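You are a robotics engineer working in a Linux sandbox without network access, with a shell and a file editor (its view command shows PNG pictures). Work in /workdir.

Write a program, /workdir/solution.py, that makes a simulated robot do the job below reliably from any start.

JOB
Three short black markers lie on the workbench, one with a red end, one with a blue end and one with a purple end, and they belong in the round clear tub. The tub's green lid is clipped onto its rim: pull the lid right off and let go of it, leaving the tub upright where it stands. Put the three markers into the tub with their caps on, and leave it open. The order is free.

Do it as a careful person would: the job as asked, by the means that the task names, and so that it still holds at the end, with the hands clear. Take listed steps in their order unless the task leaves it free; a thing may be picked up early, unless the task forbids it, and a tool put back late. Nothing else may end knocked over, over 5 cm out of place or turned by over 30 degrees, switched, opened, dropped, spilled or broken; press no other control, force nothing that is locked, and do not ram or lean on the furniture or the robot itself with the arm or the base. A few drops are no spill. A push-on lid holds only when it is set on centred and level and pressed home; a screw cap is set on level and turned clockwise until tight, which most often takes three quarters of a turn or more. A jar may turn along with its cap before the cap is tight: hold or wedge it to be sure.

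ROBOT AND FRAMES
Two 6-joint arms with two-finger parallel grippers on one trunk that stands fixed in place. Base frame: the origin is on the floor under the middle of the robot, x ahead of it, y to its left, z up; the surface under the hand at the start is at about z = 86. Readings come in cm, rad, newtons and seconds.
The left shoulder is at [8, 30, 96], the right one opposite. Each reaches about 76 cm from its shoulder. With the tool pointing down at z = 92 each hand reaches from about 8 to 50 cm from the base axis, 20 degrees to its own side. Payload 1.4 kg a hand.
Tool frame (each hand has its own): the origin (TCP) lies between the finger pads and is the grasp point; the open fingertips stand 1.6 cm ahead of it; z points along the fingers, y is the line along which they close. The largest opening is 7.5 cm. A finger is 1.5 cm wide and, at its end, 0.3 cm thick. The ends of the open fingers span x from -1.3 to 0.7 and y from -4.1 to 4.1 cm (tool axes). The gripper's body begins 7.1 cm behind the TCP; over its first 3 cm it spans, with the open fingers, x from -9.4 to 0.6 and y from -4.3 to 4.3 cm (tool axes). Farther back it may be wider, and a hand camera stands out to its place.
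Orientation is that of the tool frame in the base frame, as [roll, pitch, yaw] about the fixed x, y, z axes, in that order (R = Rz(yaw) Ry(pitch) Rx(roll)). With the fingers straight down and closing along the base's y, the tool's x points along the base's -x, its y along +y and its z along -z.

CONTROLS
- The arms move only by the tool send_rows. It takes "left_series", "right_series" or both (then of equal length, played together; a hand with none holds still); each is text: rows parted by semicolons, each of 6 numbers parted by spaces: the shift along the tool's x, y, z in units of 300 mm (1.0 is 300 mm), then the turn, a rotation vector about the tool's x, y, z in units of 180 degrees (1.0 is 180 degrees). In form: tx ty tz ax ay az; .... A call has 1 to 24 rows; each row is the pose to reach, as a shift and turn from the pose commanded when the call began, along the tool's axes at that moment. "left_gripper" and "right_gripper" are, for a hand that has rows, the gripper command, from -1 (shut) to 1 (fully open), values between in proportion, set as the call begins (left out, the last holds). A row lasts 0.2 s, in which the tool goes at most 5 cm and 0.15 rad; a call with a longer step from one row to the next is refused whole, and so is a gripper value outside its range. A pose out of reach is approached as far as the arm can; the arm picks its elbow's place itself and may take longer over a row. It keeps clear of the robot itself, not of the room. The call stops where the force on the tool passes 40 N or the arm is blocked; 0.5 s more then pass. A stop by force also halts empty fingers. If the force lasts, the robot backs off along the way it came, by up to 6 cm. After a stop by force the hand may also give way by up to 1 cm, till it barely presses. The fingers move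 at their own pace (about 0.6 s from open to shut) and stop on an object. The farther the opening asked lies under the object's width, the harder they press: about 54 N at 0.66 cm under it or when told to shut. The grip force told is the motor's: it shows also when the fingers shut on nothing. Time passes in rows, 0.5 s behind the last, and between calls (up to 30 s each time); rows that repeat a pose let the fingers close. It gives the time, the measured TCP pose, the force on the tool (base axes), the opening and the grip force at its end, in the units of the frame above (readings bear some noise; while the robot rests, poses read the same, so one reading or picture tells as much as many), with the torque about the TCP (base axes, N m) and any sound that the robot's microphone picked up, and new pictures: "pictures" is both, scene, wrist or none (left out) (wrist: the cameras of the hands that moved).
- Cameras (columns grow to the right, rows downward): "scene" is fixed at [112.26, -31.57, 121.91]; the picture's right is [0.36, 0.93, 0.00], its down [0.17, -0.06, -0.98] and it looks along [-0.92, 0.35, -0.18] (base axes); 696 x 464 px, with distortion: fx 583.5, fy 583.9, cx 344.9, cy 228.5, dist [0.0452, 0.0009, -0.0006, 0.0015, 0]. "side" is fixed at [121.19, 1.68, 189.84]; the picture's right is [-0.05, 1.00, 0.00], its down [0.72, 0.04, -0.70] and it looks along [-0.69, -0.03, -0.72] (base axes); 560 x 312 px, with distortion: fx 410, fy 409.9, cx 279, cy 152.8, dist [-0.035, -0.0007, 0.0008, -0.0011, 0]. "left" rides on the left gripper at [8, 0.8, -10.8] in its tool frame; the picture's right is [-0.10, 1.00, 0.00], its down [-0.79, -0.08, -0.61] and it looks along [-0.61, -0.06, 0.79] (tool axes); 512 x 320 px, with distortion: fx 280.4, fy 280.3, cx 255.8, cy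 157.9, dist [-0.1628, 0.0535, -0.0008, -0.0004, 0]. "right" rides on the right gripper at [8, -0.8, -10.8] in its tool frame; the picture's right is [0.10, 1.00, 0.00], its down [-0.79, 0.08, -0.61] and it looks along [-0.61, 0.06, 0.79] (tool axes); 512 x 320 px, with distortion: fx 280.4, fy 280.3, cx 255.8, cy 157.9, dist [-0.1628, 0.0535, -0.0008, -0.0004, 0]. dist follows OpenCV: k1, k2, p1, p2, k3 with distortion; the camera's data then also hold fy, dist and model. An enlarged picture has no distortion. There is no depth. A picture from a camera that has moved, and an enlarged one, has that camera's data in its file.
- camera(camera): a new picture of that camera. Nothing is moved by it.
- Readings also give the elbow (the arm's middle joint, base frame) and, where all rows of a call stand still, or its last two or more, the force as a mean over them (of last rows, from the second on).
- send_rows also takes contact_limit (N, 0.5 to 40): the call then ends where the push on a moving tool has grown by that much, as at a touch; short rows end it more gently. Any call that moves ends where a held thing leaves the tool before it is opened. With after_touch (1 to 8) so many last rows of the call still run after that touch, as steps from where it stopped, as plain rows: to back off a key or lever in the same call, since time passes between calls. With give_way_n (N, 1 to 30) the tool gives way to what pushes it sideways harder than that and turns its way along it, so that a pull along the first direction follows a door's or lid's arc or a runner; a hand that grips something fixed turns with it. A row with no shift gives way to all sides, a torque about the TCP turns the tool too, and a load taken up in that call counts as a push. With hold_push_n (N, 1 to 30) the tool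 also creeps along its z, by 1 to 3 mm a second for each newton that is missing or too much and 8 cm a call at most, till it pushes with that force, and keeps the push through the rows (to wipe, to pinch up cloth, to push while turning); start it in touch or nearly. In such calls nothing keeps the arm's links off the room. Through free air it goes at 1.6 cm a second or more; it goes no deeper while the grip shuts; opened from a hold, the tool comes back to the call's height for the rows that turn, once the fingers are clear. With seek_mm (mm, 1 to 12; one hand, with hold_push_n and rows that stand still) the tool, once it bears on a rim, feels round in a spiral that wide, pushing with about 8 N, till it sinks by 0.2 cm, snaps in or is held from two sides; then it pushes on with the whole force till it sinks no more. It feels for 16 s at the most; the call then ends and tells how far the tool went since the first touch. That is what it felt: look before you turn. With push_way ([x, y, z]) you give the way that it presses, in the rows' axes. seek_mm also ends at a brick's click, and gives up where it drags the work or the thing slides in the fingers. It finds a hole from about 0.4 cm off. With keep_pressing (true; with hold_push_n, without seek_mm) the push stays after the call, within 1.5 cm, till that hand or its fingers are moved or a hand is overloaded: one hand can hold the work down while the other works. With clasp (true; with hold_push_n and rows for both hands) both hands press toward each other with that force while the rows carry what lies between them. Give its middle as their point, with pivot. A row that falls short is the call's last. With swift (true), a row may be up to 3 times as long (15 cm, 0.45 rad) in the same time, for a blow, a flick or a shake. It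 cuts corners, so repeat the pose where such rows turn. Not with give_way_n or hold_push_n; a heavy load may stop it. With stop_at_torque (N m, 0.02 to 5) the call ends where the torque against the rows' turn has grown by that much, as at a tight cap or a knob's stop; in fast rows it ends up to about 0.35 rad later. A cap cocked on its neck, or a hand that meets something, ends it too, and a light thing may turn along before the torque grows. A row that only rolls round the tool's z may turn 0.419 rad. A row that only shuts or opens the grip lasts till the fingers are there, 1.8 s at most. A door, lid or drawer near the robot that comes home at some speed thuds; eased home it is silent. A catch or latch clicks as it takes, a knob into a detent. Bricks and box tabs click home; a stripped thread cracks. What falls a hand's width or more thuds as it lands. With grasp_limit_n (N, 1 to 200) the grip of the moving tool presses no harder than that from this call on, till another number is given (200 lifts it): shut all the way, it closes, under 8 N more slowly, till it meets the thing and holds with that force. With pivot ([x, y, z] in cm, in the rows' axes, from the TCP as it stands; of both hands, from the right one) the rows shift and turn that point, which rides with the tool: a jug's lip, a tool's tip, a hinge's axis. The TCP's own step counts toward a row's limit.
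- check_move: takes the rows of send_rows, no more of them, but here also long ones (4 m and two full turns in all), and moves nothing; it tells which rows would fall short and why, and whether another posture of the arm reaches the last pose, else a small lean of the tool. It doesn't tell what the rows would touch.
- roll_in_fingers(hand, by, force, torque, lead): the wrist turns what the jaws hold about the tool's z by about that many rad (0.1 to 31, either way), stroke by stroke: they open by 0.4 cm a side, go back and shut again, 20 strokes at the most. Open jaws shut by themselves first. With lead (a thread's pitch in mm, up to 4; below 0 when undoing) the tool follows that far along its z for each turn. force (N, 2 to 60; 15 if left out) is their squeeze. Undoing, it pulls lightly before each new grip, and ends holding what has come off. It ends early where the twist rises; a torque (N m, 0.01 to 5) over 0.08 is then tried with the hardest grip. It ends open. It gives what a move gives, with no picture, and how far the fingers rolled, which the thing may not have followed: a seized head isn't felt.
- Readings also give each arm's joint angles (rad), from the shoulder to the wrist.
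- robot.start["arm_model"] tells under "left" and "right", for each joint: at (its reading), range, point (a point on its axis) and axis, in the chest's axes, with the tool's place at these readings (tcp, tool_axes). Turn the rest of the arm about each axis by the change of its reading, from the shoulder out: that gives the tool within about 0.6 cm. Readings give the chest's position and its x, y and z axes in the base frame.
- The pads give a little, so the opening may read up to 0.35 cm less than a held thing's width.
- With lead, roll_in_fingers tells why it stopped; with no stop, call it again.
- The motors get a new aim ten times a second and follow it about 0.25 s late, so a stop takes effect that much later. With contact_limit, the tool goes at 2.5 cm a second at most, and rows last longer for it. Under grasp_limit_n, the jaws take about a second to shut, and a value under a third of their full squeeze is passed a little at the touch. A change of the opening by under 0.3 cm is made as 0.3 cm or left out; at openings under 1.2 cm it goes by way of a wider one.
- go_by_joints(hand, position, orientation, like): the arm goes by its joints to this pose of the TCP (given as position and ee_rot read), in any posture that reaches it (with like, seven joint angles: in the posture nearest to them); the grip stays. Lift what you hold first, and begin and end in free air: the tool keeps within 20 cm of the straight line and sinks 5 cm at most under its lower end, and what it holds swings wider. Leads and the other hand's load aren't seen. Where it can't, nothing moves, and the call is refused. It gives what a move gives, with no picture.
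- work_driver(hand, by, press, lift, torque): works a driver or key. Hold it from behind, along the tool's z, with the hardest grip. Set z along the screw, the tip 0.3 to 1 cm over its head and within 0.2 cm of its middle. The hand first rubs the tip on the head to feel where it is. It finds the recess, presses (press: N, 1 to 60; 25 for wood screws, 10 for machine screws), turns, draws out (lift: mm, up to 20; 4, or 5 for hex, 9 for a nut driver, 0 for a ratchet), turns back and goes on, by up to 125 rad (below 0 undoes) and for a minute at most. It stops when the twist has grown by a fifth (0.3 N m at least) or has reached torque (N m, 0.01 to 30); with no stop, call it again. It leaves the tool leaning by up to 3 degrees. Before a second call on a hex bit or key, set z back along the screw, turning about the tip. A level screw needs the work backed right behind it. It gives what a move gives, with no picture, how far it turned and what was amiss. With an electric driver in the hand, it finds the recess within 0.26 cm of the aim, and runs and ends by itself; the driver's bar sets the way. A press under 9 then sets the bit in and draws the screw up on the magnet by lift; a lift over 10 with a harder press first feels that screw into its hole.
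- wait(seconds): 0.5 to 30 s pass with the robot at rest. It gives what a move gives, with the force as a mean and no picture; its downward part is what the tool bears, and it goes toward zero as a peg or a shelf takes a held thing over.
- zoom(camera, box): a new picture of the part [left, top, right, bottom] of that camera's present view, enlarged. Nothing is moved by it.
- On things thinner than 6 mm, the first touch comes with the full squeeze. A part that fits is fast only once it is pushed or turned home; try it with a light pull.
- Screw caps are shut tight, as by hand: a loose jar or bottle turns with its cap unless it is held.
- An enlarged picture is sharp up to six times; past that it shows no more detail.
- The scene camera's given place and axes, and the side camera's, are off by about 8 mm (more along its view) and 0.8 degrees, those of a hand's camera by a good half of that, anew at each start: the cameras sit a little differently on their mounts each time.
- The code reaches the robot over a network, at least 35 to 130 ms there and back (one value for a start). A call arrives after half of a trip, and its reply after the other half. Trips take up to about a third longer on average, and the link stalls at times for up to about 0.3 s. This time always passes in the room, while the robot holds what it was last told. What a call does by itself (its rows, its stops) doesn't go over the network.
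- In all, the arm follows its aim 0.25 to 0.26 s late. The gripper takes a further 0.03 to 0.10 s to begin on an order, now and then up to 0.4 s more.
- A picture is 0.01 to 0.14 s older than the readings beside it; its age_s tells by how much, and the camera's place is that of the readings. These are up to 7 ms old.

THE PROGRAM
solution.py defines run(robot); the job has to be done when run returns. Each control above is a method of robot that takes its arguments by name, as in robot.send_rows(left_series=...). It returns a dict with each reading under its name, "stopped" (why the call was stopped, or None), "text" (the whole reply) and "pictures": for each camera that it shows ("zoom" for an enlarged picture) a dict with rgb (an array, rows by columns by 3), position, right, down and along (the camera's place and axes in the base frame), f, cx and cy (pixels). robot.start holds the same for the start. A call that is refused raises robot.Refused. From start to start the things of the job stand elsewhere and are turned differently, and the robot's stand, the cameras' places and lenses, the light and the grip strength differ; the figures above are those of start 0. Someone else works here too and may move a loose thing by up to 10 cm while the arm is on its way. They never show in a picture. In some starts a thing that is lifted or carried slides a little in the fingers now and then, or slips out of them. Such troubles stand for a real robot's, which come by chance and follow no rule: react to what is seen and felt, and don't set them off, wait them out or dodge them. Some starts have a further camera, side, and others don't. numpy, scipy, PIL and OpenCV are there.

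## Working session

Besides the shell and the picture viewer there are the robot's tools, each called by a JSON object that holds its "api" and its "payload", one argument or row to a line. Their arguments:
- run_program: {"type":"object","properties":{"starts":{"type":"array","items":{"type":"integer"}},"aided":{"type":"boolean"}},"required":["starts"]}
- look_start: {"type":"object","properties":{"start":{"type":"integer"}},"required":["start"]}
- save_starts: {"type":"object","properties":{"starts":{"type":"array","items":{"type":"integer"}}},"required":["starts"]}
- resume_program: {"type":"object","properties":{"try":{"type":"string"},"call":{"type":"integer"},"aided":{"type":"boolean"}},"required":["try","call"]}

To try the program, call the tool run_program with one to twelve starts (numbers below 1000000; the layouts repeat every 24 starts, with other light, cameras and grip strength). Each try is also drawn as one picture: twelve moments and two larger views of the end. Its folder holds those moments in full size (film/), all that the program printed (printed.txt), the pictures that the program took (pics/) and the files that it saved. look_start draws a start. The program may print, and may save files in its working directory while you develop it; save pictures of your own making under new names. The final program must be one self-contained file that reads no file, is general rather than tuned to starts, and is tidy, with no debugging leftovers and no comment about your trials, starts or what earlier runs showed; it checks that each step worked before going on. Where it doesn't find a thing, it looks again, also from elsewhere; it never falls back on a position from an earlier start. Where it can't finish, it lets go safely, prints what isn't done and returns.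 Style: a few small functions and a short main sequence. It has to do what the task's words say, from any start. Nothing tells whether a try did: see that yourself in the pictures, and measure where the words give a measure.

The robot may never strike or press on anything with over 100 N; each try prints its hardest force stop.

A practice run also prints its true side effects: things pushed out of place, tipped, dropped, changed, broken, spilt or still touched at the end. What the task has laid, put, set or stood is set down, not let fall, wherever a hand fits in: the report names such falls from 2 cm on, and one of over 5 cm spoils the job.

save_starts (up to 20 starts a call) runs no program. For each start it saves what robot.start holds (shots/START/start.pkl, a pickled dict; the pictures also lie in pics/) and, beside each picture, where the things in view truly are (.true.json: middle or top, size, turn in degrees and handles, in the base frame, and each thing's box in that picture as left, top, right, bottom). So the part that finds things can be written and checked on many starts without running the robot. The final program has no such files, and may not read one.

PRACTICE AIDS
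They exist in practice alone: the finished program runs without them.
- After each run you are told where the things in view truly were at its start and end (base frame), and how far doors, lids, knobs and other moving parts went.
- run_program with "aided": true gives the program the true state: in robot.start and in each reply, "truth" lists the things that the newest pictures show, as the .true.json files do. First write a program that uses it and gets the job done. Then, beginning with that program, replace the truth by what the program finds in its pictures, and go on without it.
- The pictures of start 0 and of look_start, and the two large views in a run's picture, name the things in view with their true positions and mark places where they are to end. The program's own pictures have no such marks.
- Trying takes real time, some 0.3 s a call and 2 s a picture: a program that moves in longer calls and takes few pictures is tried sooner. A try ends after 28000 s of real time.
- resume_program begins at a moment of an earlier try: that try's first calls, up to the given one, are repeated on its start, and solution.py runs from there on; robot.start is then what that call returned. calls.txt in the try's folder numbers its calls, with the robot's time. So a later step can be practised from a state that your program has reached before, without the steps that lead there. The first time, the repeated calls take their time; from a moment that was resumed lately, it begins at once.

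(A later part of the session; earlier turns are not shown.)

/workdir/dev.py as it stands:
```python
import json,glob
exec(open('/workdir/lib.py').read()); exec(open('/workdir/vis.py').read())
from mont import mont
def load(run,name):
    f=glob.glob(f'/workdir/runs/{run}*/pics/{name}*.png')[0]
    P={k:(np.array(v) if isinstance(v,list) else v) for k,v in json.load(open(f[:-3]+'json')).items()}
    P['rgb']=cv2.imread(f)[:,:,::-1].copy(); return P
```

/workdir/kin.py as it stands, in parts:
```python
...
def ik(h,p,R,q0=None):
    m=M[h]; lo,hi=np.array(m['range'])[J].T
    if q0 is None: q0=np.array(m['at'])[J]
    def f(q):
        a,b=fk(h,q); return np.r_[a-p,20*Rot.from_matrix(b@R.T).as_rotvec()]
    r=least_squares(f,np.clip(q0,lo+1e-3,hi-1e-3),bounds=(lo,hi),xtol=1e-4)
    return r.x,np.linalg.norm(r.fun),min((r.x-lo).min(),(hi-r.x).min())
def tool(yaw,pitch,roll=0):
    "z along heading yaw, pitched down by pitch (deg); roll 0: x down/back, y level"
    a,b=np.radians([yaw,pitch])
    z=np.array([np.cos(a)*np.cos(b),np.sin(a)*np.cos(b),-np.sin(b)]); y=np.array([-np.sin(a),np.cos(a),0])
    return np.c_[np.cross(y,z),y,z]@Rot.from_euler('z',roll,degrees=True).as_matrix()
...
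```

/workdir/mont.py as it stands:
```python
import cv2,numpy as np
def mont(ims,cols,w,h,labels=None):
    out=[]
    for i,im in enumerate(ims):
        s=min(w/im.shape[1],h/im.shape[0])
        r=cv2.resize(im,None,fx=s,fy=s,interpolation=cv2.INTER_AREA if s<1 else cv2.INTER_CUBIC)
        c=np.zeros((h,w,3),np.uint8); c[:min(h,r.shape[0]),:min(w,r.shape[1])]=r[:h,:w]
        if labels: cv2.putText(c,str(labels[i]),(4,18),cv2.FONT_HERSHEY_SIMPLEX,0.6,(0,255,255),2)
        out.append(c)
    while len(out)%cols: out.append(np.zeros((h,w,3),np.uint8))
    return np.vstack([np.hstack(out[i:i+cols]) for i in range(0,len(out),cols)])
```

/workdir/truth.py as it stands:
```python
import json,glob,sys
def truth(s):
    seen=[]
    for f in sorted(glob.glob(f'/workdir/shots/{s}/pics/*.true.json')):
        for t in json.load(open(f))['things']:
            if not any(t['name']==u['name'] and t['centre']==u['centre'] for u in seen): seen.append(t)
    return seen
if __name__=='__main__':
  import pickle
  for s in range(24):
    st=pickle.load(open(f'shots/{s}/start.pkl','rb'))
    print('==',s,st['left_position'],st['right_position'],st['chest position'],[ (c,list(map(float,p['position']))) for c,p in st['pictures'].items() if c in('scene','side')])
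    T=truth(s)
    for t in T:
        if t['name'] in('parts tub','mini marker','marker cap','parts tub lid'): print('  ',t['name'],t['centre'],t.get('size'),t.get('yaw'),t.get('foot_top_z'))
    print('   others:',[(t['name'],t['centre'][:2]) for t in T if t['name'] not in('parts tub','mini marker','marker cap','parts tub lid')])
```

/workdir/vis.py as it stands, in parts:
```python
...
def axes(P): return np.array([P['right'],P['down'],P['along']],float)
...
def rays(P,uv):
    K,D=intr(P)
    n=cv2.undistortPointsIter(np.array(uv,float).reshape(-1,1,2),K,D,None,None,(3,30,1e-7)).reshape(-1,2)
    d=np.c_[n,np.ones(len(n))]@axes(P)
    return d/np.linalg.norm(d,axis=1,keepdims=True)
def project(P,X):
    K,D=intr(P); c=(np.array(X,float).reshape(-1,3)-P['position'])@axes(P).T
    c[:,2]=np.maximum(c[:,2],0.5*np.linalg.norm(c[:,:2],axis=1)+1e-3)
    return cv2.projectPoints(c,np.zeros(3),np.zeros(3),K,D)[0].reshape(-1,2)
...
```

View /workdir/runs/013_start0/film.png

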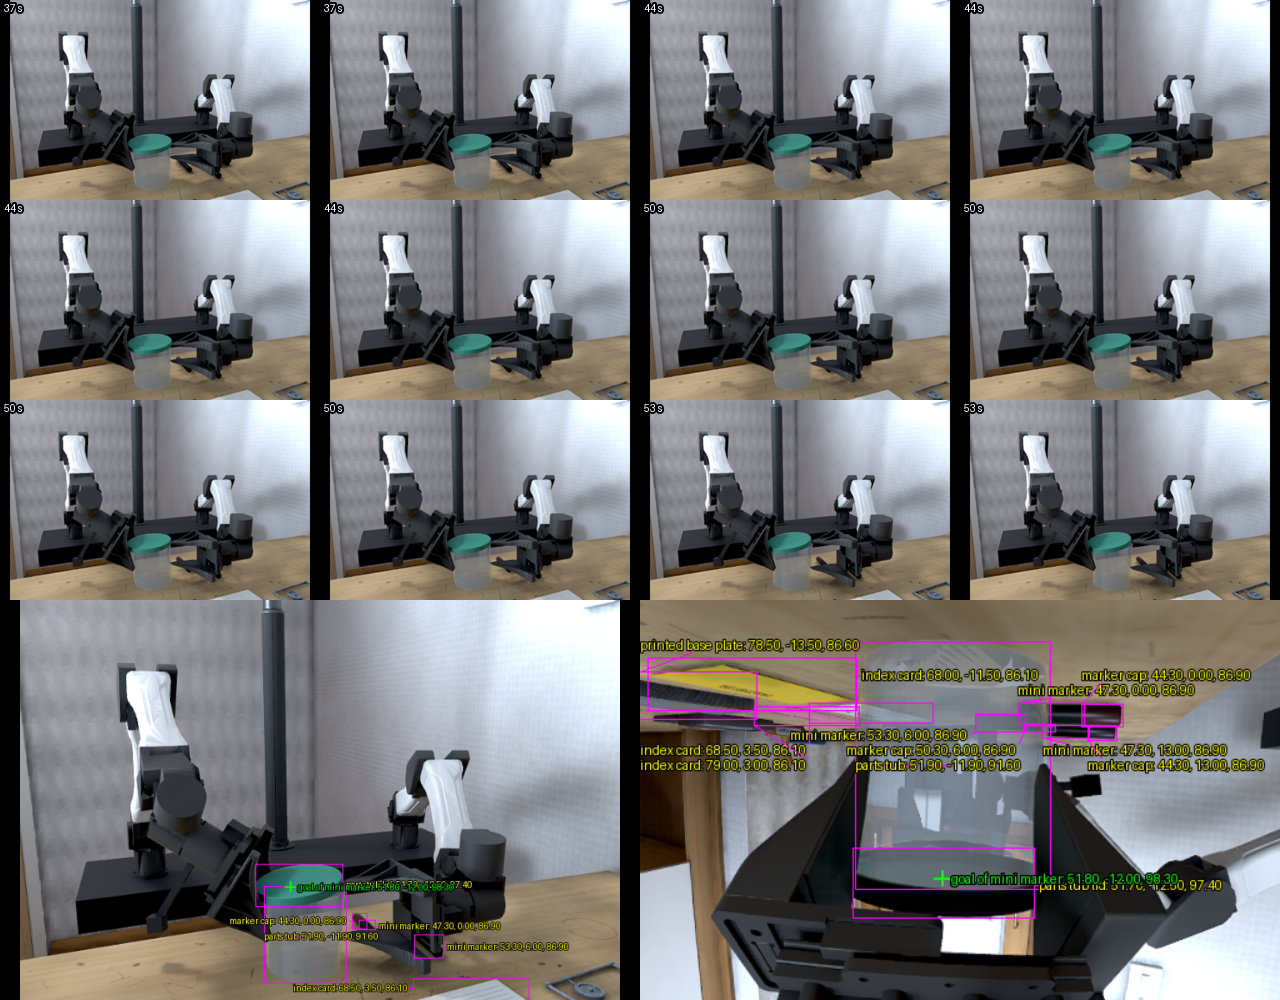

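```bash
cd /workdir; cat > t1.py <<'E'
import pickle
from dev import *
ims=[];lab=[]
for s in (0,1,5,7):
    st=pickle.load(open(f'shots/{s}/start.pkl','rb'))
    for h in('left',):
        P=st['pictures'][h]; p=np.array(st[h+'_position']); R=Rot.from_euler('xyz',st[h+'_ee_rot']).as_matrix()
        print(s,h,R.T@(P['position']-p),P['f'],P['cx'],P['cy'],P['dist'],P['rgb'].shape,{k for k in P})
        k=4; im=cv2.resize(P['rgb'][:,:,::-1],None,fx=k,fy=k,interpolation=cv2.INTER_CUBIC)
        for y in(-3.75,3.75,-4.1,4.1):
            for x in(-1.3,0.7):
                u=project(P,p+R@[x,y,1.6])[0]; cv2.circle(im,(int((u[0]+.5)*k),int((u[1]+.5)*k)),2,(0,0,255),-1)
            u=project(P,p+R@[0.7,y,0])[0]; cv2.circle(im,(int((u[0]+.5)*k),int((u[1]+.5)*k)),2,(0,255,0),-1)
        ims.append(im[110*k:250*k,130*k:380*k]); lab.append(f'{s}{h}')
cv2.imwrite('v/a.png',mont(ims,2,750,420,lab))
st=pickle.load(open(f'shots/0/start.pkl','rb')); print(st['arm_model']['left'])
E
python t1.py
```

```text
0 left [  7.97   0.87 -10.81] 280.4 255.8 157.9 [-0.16  0.05 -0.   -0.    0.  ] (320, 512, 3) {'along', 'dist', 'age_s', 'f', 'down', 'rgb', 'model', 'cy', 'right', 'position', 'cx', 'fy'}
1 left [  7.99   0.75 -10.8 ] 280.4 255.8 157.9 [-0.16  0.05 -0.   -0.    0.  ] (320, 512, 3) {'along', 'dist', 'age_s', 'f', 'down', 'rgb', 'model', 'cy', 'right', 'position', 'cx', 'fy'}
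5 left [  8.02   0.8  -10.81] 280.4 255.8 157.9 [-0.16  0.05 -0.   -0.    0.  ] (320, 512, 3) {'along', 'dist', 'age_s', 'f', 'down', 'rgb', 'model', 'cy', 'right', 'position', 'cx', 'fy'}
7 left [  7.92   0.71 -10.82] 280.4 255.8 157.9 [-0.16  0.05 -0.   -0.    0.  ] (320, 512, 3) {'along', 'dist', 'age_s', 'f', 'down', 'rgb', 'model', 'cy', 'right', 'position', 'cx', 'fy'}
{'at': [0.00541, 0.46408, 0.0, 1.62316, 1.04894, 1.5776, -0.00349], 'range': [[-2.58309, 3.01942], [-1.53589, 2.05949], [0.0, 0.0], [0.03491, 3.05433], [-1.53589, 1.53589], [0.03491, 3.10669], [-2.05949, 2.05949]], 'point': [[6.0, 30.0, -4.09], [8.0, 29.99, 0.0], [8.0, 29.99, 0.0], [19.82, 29.92, 23.61], [44.08, 29.79, 16.73], [48.07, 29.78, 9.35], [44.14, 29.82, 5.8]], 'axis': [[0.0, 0.0, -1.0], [0.0053, 1.0, 0.0], [0.0, 0.0, 0.0], [0.0053, 1.0, 0.0], [0.0053, 1.0, 0.0], [1.0, -0.0053, 0.0053], [-0.0053, -0.0068, 1.0]], 'slides': [False, False, False, False, False, False, False], 'tcp': [39.81, 29.95, -7.33], 'tool_axes': [[-0.9999, 0.0088, -0.0052], [0.0088, 0.9999, 0.0068], [0.0053, 0.0068, -1.0]]}
```

View /workdir/v/a.png

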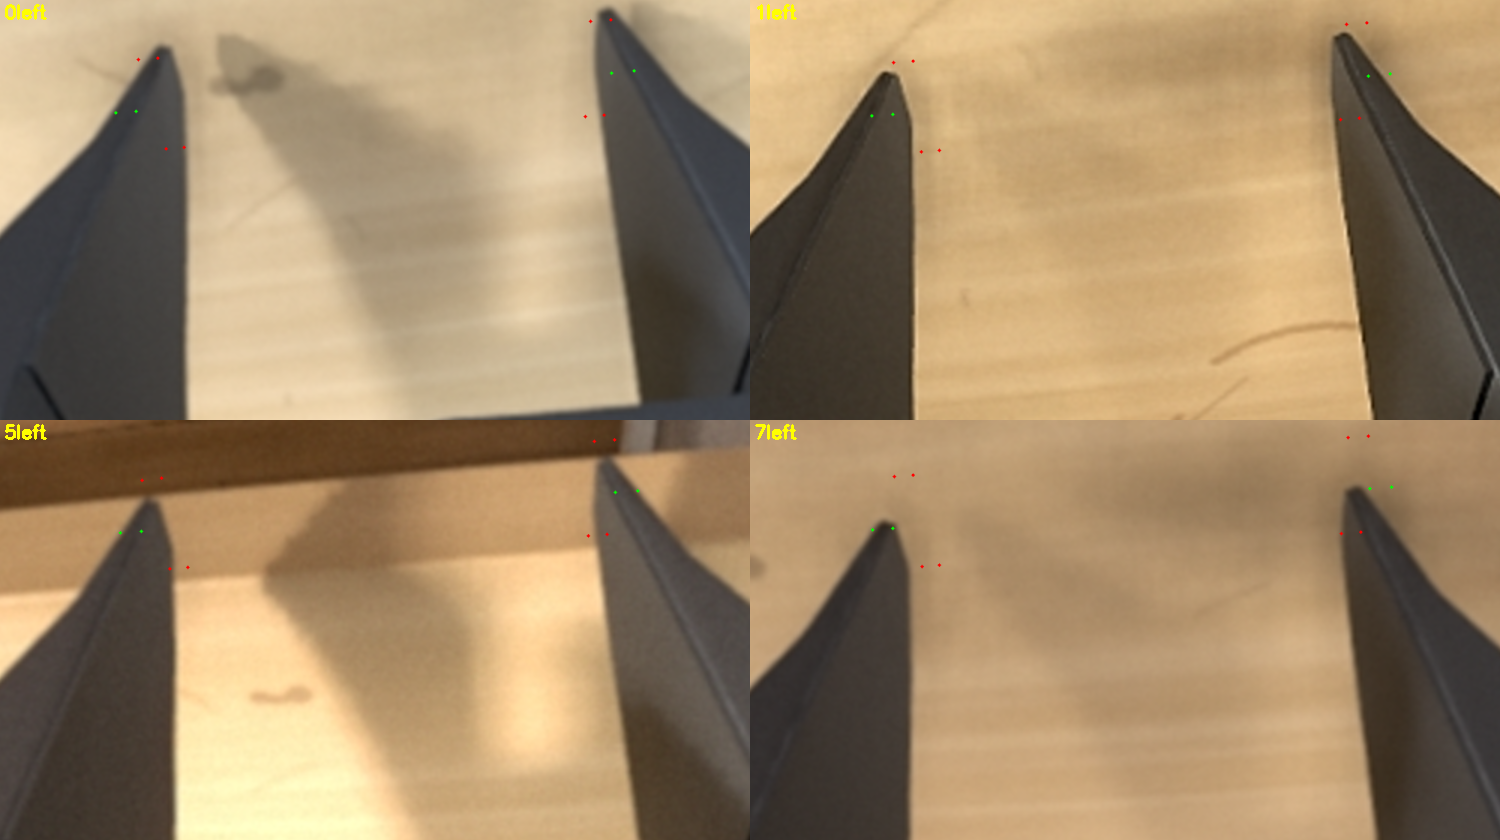

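```bash
cd /workdir; cat > t2.py <<'E'
import pickle
from dev import *
from scipy import ndimage as ndi
out={}
for s in range(24):
    st=pickle.load(open(f'shots/{s}/start.pkl','rb'))
    for h in('left','right'):
        P=st['pictures'][h]; p=np.array(st[h+'_position']); R=Rot.from_euler('xyz',st[h+'_ee_rot']).as_matrix()
        A=axes(P)@R
        if s<3: print(h,A.round(3).tolist(),R.T@(P['position']-p))
        g=cv2.resize(P['rgb'].astype(np.float32).mean(2),None,fx=4,fy=4,interpolation=cv2.INTER_CUBIC)
        for sg in(-1,1):
            u=(project(P,p+R@[0.4,sg*3.9,1.6])[0]+.5)*4; b=(project(P,p+R@[0.0,sg*4.2,-2.2])[0]+.5)*4
            x0,y0=int(u[0])-130,int(u[1])-90; w=g[y0:y0+330,x0:x0+260]
            dark=np.median(w[-40:-10,int(b[0])-x0-5:int(b[0])-x0+5]); light=np.median(w[:60])
            if light<dark*1.9 or w[:30].std()>0.1*light: continue
            m=w<(dark*0.55+light*0.45); L,n=ndi.label(m); k=L[-20,int(b[0])-x0]
            if not k: continue
            m=L==k; top=np.where(m.any(1))[0][0]
            if top<5 or top>170: continue
            pts=[]
            for dy in(4,12,24,40,60,90,120,150):
                xs=np.where(m[top+dy])[0]; pts.append([[xs[0]+x0,top+dy+y0],[xs[-1]+x0,top+dy+y0]])
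            pts=np.array(pts,float)/4-0.5
            out.setdefault((h,sg),[]).append(pts)
            if s==0 or (h,sg,'P') not in out: out[(h,sg,'P')]=(P,p,R)
for h in('left','right'):
  for sg in(-1,1):
    a=np.array(out[(h,sg)]); P,p,R=out[(h,sg,'P')]
    tip=a[:,0].mean(1); shape=np.median(a-tip[:,None,None],0)+tip.mean(0)
    print(h,sg,len(a),'tip',tip.mean(0),tip.std(0))
    o=R.T@(P['position']-p)
    outer,inner=(shape[:,0],shape[:,1]) if sg<0 else (shape[:,1],shape[:,0])
    d=rays(P,outer)@R; print('  outer',(o+d*((0.6-o[0])/d[:,:1])).round(2).tolist())
    d=rays(P,inner)@R; print('  inner',(o+d*((sg*3.75-o[1])/d[:,1:2])).round(2).tolist())
    d=rays(P,inner)@R; print('  inner@x0',(o+d*((0-o[0])/d[:,:1])).round(2).tolist())
E
python t2.py
```

```text
left [[-0.097, 0.995, 0.002], [-0.787, -0.076, -0.612], [-0.609, -0.061, 0.791]] [  7.97   0.87 -10.81]
right [[0.098, 0.995, 0.001], [-0.788, 0.078, -0.611], [-0.608, 0.059, 0.791]] [  8.01  -0.82 -10.76]
left [[-0.097, 0.995, 0.0], [-0.789, -0.076, -0.61], [-0.607, -0.059, 0.792]] [  7.99   0.75 -10.8 ]
right [[0.1, 0.995, 0.001], [-0.787, 0.079, -0.611], [-0.608, 0.061, 0.791]] [  7.98  -0.78 -10.76]
left [[-0.096, 0.995, 0.001], [-0.787, -0.075, -0.612], [-0.609, -0.06, 0.791]] [  8.01   0.69 -10.78]
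right [[0.099, 0.995, 0.002], [-0.787, 0.079, -0.612], [-0.609, 0.059, 0.791]] [  7.97  -0.79 -10.75]
left -1 16 tip [179.46 131.44] [5.31 4.96]
  outer [[0.6, -4.05, 1.55], [0.6, -4.09, 1.37], [0.6, -4.13, 1.09], [0.6, -4.2, 0.73], [0.6, -4.27, 0.31], [0.6, -4.37, -0.3], [0.6, -4.45, -0.87], [0.6, -4.52, -1.4]]
  inner [[0.6, -3.75, 1.5], [0.44, -3.75, 1.55], [0.26, -3.75, 1.54], [-0.01, -3.75, 1.55], [-0.31, -3.75, 1.52], [-0.66, -3.75, 1.3], [-0.94, -3.75, 1.0], [-1.21, -3.75, 0.68]]
  inner@x0 [[0.0, -4.13, 2.51], [-0.0, -4.02, 2.28], [0.0, -3.9, 1.96], [0.0, -3.75, 1.54], [0.0, -3.57, 1.05], [0.0, -3.4, 0.37], [0.0, -3.26, -0.25], [0.0, -3.14, -0.83]]
left 1 15 tip [330.61 118.93] [4.72 5.37]
  outer [[0.6, 4.08, 1.5], [0.6, 4.13, 1.3], [0.6, 4.24, 0.99], [0.6, 4.29, 0.61], [0.6, 4.36, 0.15], [0.6, 4.45, -0.49], [0.6, 4.55, -1.08], [0.6, 4.62, -1.63]]
  inner [[0.8, 3.75, 1.2], [0.58, 3.75, 1.39], [0.39, 3.75, 1.41], [0.13, 3.75, 1.44], [-0.15, 3.75, 1.4], [-0.52, 3.75, 1.24], [-0.77, 3.75, 0.91], [-1.03, 3.75, 0.61]]
  inner@x0 [[0.0, 4.07, 2.54], [0.0, 3.97, 2.34], [0.0, 3.9, 2.03], [0.0, 3.8, 1.64], [0.0, 3.7, 1.17], [0.0, 3.57, 0.5], [0.0, 3.5, -0.12], [-0.0, 3.42, -0.7]]
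right -1 10 tip [178.39 122.15] [6.16 3.41]
  outer [[0.6, -4.12, 1.3], [0.6, -4.15, 1.1], [0.6, -4.19, 0.81], [0.6, -4.26, 0.44], [0.6, -4.34, -0.01], [0.6, -4.45, -0.63], [0.6, -4.52, -1.21], [0.6, -4.59, -1.75]]
  inner [[0.93, -3.75, 0.79], [0.73, -3.75, 0.95], [0.55, -3.75, 0.96], [0.32, -3.75, 0.96], [-0.01, -3.75, 0.99], [-0.34, -3.75, 0.81], [-0.62, -3.75, 0.55], [-0.88, -3.75, 0.26]]
  inner@x0 [[0.0, -4.14, 2.32], [0.0, -4.04, 2.12], [0.0, -3.97, 1.82], [0.0, -3.87, 1.44], [0.0, -3.75, 0.99], [0.0, -3.63, 0.34], [0.0, -3.54, -0.27], [0.0, -3.46, -0.83]]
right 1 6 tip [328.71 134.54] [9.09 2.93]
  outer [[0.6, 3.85, 1.37], [0.6, 3.89, 1.19], [0.6, 3.94, 0.92], [0.6, 4.01, 0.57], [0.6, 4.09, 0.16], [0.6, 4.19, -0.43], [0.6, 4.22, -0.99], [0.6, 4.34, -1.51]]
  inner [[0.26, 3.75, 1.87], [0.12, 3.75, 1.9], [-0.11, 3.75, 1.94], [-0.37, 3.75, 1.92], [-0.7, 3.75, 1.91], [-1.04, 3.75, 1.66], [-1.32, 3.75, 1.33], [-1.58, 3.75, 0.99]]
  inner@x0 [[0.0, 3.91, 2.3], [0.0, 3.82, 2.08], [0.0, 3.69, 1.77], [0.0, 3.55, 1.37], [0.0, 3.38, 0.89], [0.0, 3.22, 0.23], [0.0, 3.1, -0.38], [0.0, 3.0, -0.95]]
```

```bash
cd /workdir; cat > t3.py <<'E'
from kin import *
from truth import truth
np.set_printoptions(precision=1,suppress=True,linewidth=220)
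hd=lambda a:np.array([np.cos(np.radians(a)),np.sin(np.radians(a)),0])
for s in range(24):
    T=truth(s); c=np.array([t for t in T if t['name']=='parts tub lid'][0]['centre'])
    ms=sorted([t['centre'] for t in T if t['name']=='mini marker'],key=lambda m:m[1])
    L=[];Rr=[]
    for yaw in range(-110,-59,10):
        r=[ik('left',c-hd(yaw)*b+[0,0,dz],tool(yaw,0,-90)) for b,dz in((6.5,-0.5),(11,0))]
        L.append(f'{yaw}:{np.degrees(min(x[2] for x in r)):3.0f}' if max(x[1] for x in r)<.1 else f'{yaw}:  -')
    for yaw in range(50,101,10):
        r=[ik('right',c-hd(yaw)*b+[0,0,dz],tool(yaw,25,0)) for b,dz in((5,-3),(10,0))]
        Rr.append(f'{yaw}:{np.degrees(min(x[2] for x in r)):3.0f}' if max(x[1] for x in r)<.1 else f'{yaw}:  -')
    print(s,c[:2],ms[0][:2],'|',*L,'|',*Rr)
E
python t3.py
```

```text
0 [ 50.1 -11.9] [47.3, 0.0] | -110:  - -100:  4 -90: 14 -80: 26 -70: 22 -60: 17 | 50: 43 60: 34 70: 26 80: 23 90:  - 100:  -
1 [ 49.6 -17.3] [42.3, 0.0] | -110:  - -100: 10 -90: 20 -80: 28 -70: 25 -60: 20 | 50: 36 60: 28 70: 24 80:  9 90:  - 100:  -
2 [ 44.8 -25.5] [42.3, 0.0] | -110:  - -100: 19 -90: 28 -80: 28 -70: 26 -60: 22 | 50: 25 60: 23 70:  5 80:  - 90:  - 100:  -
3 [59.6 -9.5] [52.3, 0.0] | -110:  - -100:  - -90: 10 -80: 20 -70: 28 -60: 28 | 50: 47 60: 37 70: 29 80: 22 90:  - 100:  -
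4 [ 46.2 -25. ] [47.3, 0.0] | -110:  - -100: 18 -90: 28 -80: 28 -70: 27 -60: 23 | 50: 26 60: 23 70:  7 80:  - 90:  - 100:  -
5 [ 56.7 -11.8] [52.3, 0.0] | -110:  - -100:  - -90: 12 -80: 23 -70: 28 -60: 25 | 50: 45 60: 34 70: 27 80: 20 90:  - 100:  -
6 [47.8 -9. ] [42.3, 0.0] | -110:  - -100:  2 -90: 12 -80: 23 -70: 18 -60: 12 | 50: 38 60: 38 70: 29 80: 24 90: 10 100:  -
7 [ 57.  -20.2] [47.3, -5.0] | -110:  - -100:  - -90:  - -80: 28 -70: 28 -60: 28 | 50: 35 60: 27 70: 23 80:  - 90:  - 100:  -
8 [ 52.9 -16.5] [47.3, 0.0] | -110:  - -100:  8 -90: 18 -80: 28 -70: 28 -60: 23 | 50: 38 60: 29 70: 24 80:  9 90:  - 100:  -
9 [48.7 -8.3] [47.3, 5.0] | -110:  - -100:  1 -90: 11 -80: 22 -70: 19 -60: 13 | 50: 40 60: 38 70: 30 80: 24 90: 12 100:  -
10 [ 44.2 -10.6] [42.3, 0.0] | -110:  - -100:  5 -90: 15 -80: 20 -70: 14 -60:  9 | 50: 32 60: 35 70: 27 80: 23 90:  9 100:  -
11 [ 50.1 -22.8] [52.3, 0.0] | -110:  - -100: 14 -90: 25 -80: 28 -70: 28 -60: 25 | 50: 30 60: 24 70: 17 80:  - 90:  - 100:  -
12 [ 46.9 -22.7] [47.3, -5.0] | -110:  - -100: 16 -90: 27 -80: 28 -70: 25 -60: 21 | 50: 28 60: 24 70: 16 80:  - 90:  - 100:  -
13 [ 47.4 -21.8] [52.3, -5.0] | -110:  - -100: 15 -90: 26 -80: 28 -70: 25 -60: 21 | 50: 30 60: 24 70: 19 80:  - 90:  - 100:  -
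14 [ 52.6 -14.7] [47.3, 5.0] | -110:  - -100:  6 -90: 17 -80: 28 -70: 27 -60: 22 | 50: 40 60: 31 70: 25 80: 16 90:  - 100:  -
15 [ 52.7 -11.8] [57.3, 0.0] | -110:  - -100:  3 -90: 13 -80: 25 -70: 26 -60: 20 | 50: 45 60: 34 70: 27 80: 23 90:  - 100:  -
16 [ 54.4 -15.3] [52.3, -5.0] | -110:  - -100:  - -90: 16 -80: 28 -70: 28 -60: 24 | 50: 40 60: 31 70: 25 80: 11 90:  - 100:  -
17 [ 54.  -22.3] [47.3, 0.0] | -110:  - -100:  - -90: 23 -80: 28 -70: 28 -60: 28 | 50: 31 60: 25 70: 19 80:  - 90:  - 100:  -
18 [ 49.1 -14.3] [52.3, 0.0] | -110:  - -100:  7 -90: 17 -80: 28 -70: 22 -60: 17 | 50: 41 60: 31 70: 25 80: 20 90:  - 100:  -
19 [39.9 -8.5] [42.3, 5.0] | -110:  - -100:  4 -90: 14 -80: 13 -70:  7 -60:  3 | 50: 24 60: 31 70: 29 80: 24 90: 19 100:  -
20 [ 61.4 -14.6] [52.3, -5.0] | -110:  - -100:  - -90:  - -80: 25 -70: 28 -60: 28 | 50: 41 60: 32 70: 26 80:  - 90:  - 100:  -
21 [ 53.1 -16.6] [47.3, 10.0] | -110:  - -100:  8 -90: 18 -80: 28 -70: 28 -60: 24 | 50: 38 60: 29 70: 24 80:  8 90:  - 100:  -
22 [ 54.6 -26.7] [47.3, 0.0] | -110:  - -100:  - -90:  - -80: 28 -70: 28 -60: 28 | 50: 28 60: 24 70:  1 80:  - 90:  - 100:  -
23 [ 48.4 -21.9] [42.3, 0.0] | -110:  - -100: 14 -90: 25 -80: 28 -70: 27 -60: 22 | 50: 30 60: 24 70: 20 80:  - 90:  - 100:  -
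```

```bash
cd /workdir; cat > t4.py <<'E'
import pickle
from dev import *
from truth import truth
print({(t['centre'][2],t.get('foot_top_z') and tuple(t['foot_top_z'])) for s in range(24) for t in truth(s) if t['name']=='parts tub'})
print({tuple(pickle.load(open(f'shots/{s}/start.pkl','rb'))['chest position']) for s in range(24)})
import glob
print([f.split('/')[-1] for f in sorted(glob.glob('runs/00[456]*/pics/*.png'))])
def hull(w,sg):
    F=np.array([[.6,0,1.55],[-.3,0,1.55],[-1.2,0,.68],[-9,0,-7.1],[.6,0,-7.1],[.6,.3,1.55],[.6,1.7,-7.1],[-9,2.5,-7.1]]);F[:,1]=sg*(F[:,1]+w); return F
st=pickle.load(open(f'shots/0/start.pkl','rb')); P0=st['pictures']['left']; p=np.array(st['left_position']); R=Rot.from_euler('xyz',st['left_ee_rot']).as_matrix()
ims=[]
for im,w in((P0['rgb'],3.75),(load('005','*left')['rgb'],0)):
    im=cv2.resize(im[:,:,::-1],None,fx=2,fy=2); im=(255*(im/255.)**.6).astype(np.uint8)
    for sg in(-1,1):
        u=project(P0,p+hull(w,sg)@R.T)*2
        cv2.polylines(im,[cv2.convexHull(u.astype(np.int32))],True,(0,0,255),1)
    ims.append(im)
cv2.imwrite('v/a.png',mont(ims,2,760,475))
E
python t4.py
```

```text
{(91.5, (86.0, 96.9))}
{(-0.01, -0.01, 96.0), (0.01, -0.01, 96.01), (0.01, -0.01, 96.0), (0.02, -0.0, 95.99), (0.02, -0.01, 96.01), (0.0, -0.01, 95.98), (-0.0, 0.01, 96.0), (0.01, -0.01, 95.99), (-0.01, 0.0, 96.0), (0.0, -0.01, 96.01), (0.0, -0.01, 96.0), (-0.01, -0.02, 96.0), (0.01, 0.01, 95.98), (-0.02, 0.01, 95.99), (0.02, 0.0, 96.01), (0.02, 0.0, 96.0), (0.01, 0.01, 96.01), (-0.01, 0.01, 96.01), (-0.01, 0.01, 96.0), (-0.02, -0.0, 96.01), (-0.02, -0.0, 96.0)}
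['000_left.png', '000_right.png', '000_scene.png', '000_side.png', '009_left.png', '010_right.png', '011_scene.png', '012_side.png', '013_zoom.png', '014_zoom.png', '015_left.png', '016_zoom.png', '023_right.png', '024_zoom.png', '035_left.png', '036_zoom.png', '038_left.png', '041_left.png', '043_left.png', '046_left.png', '047_zoom.png']
```

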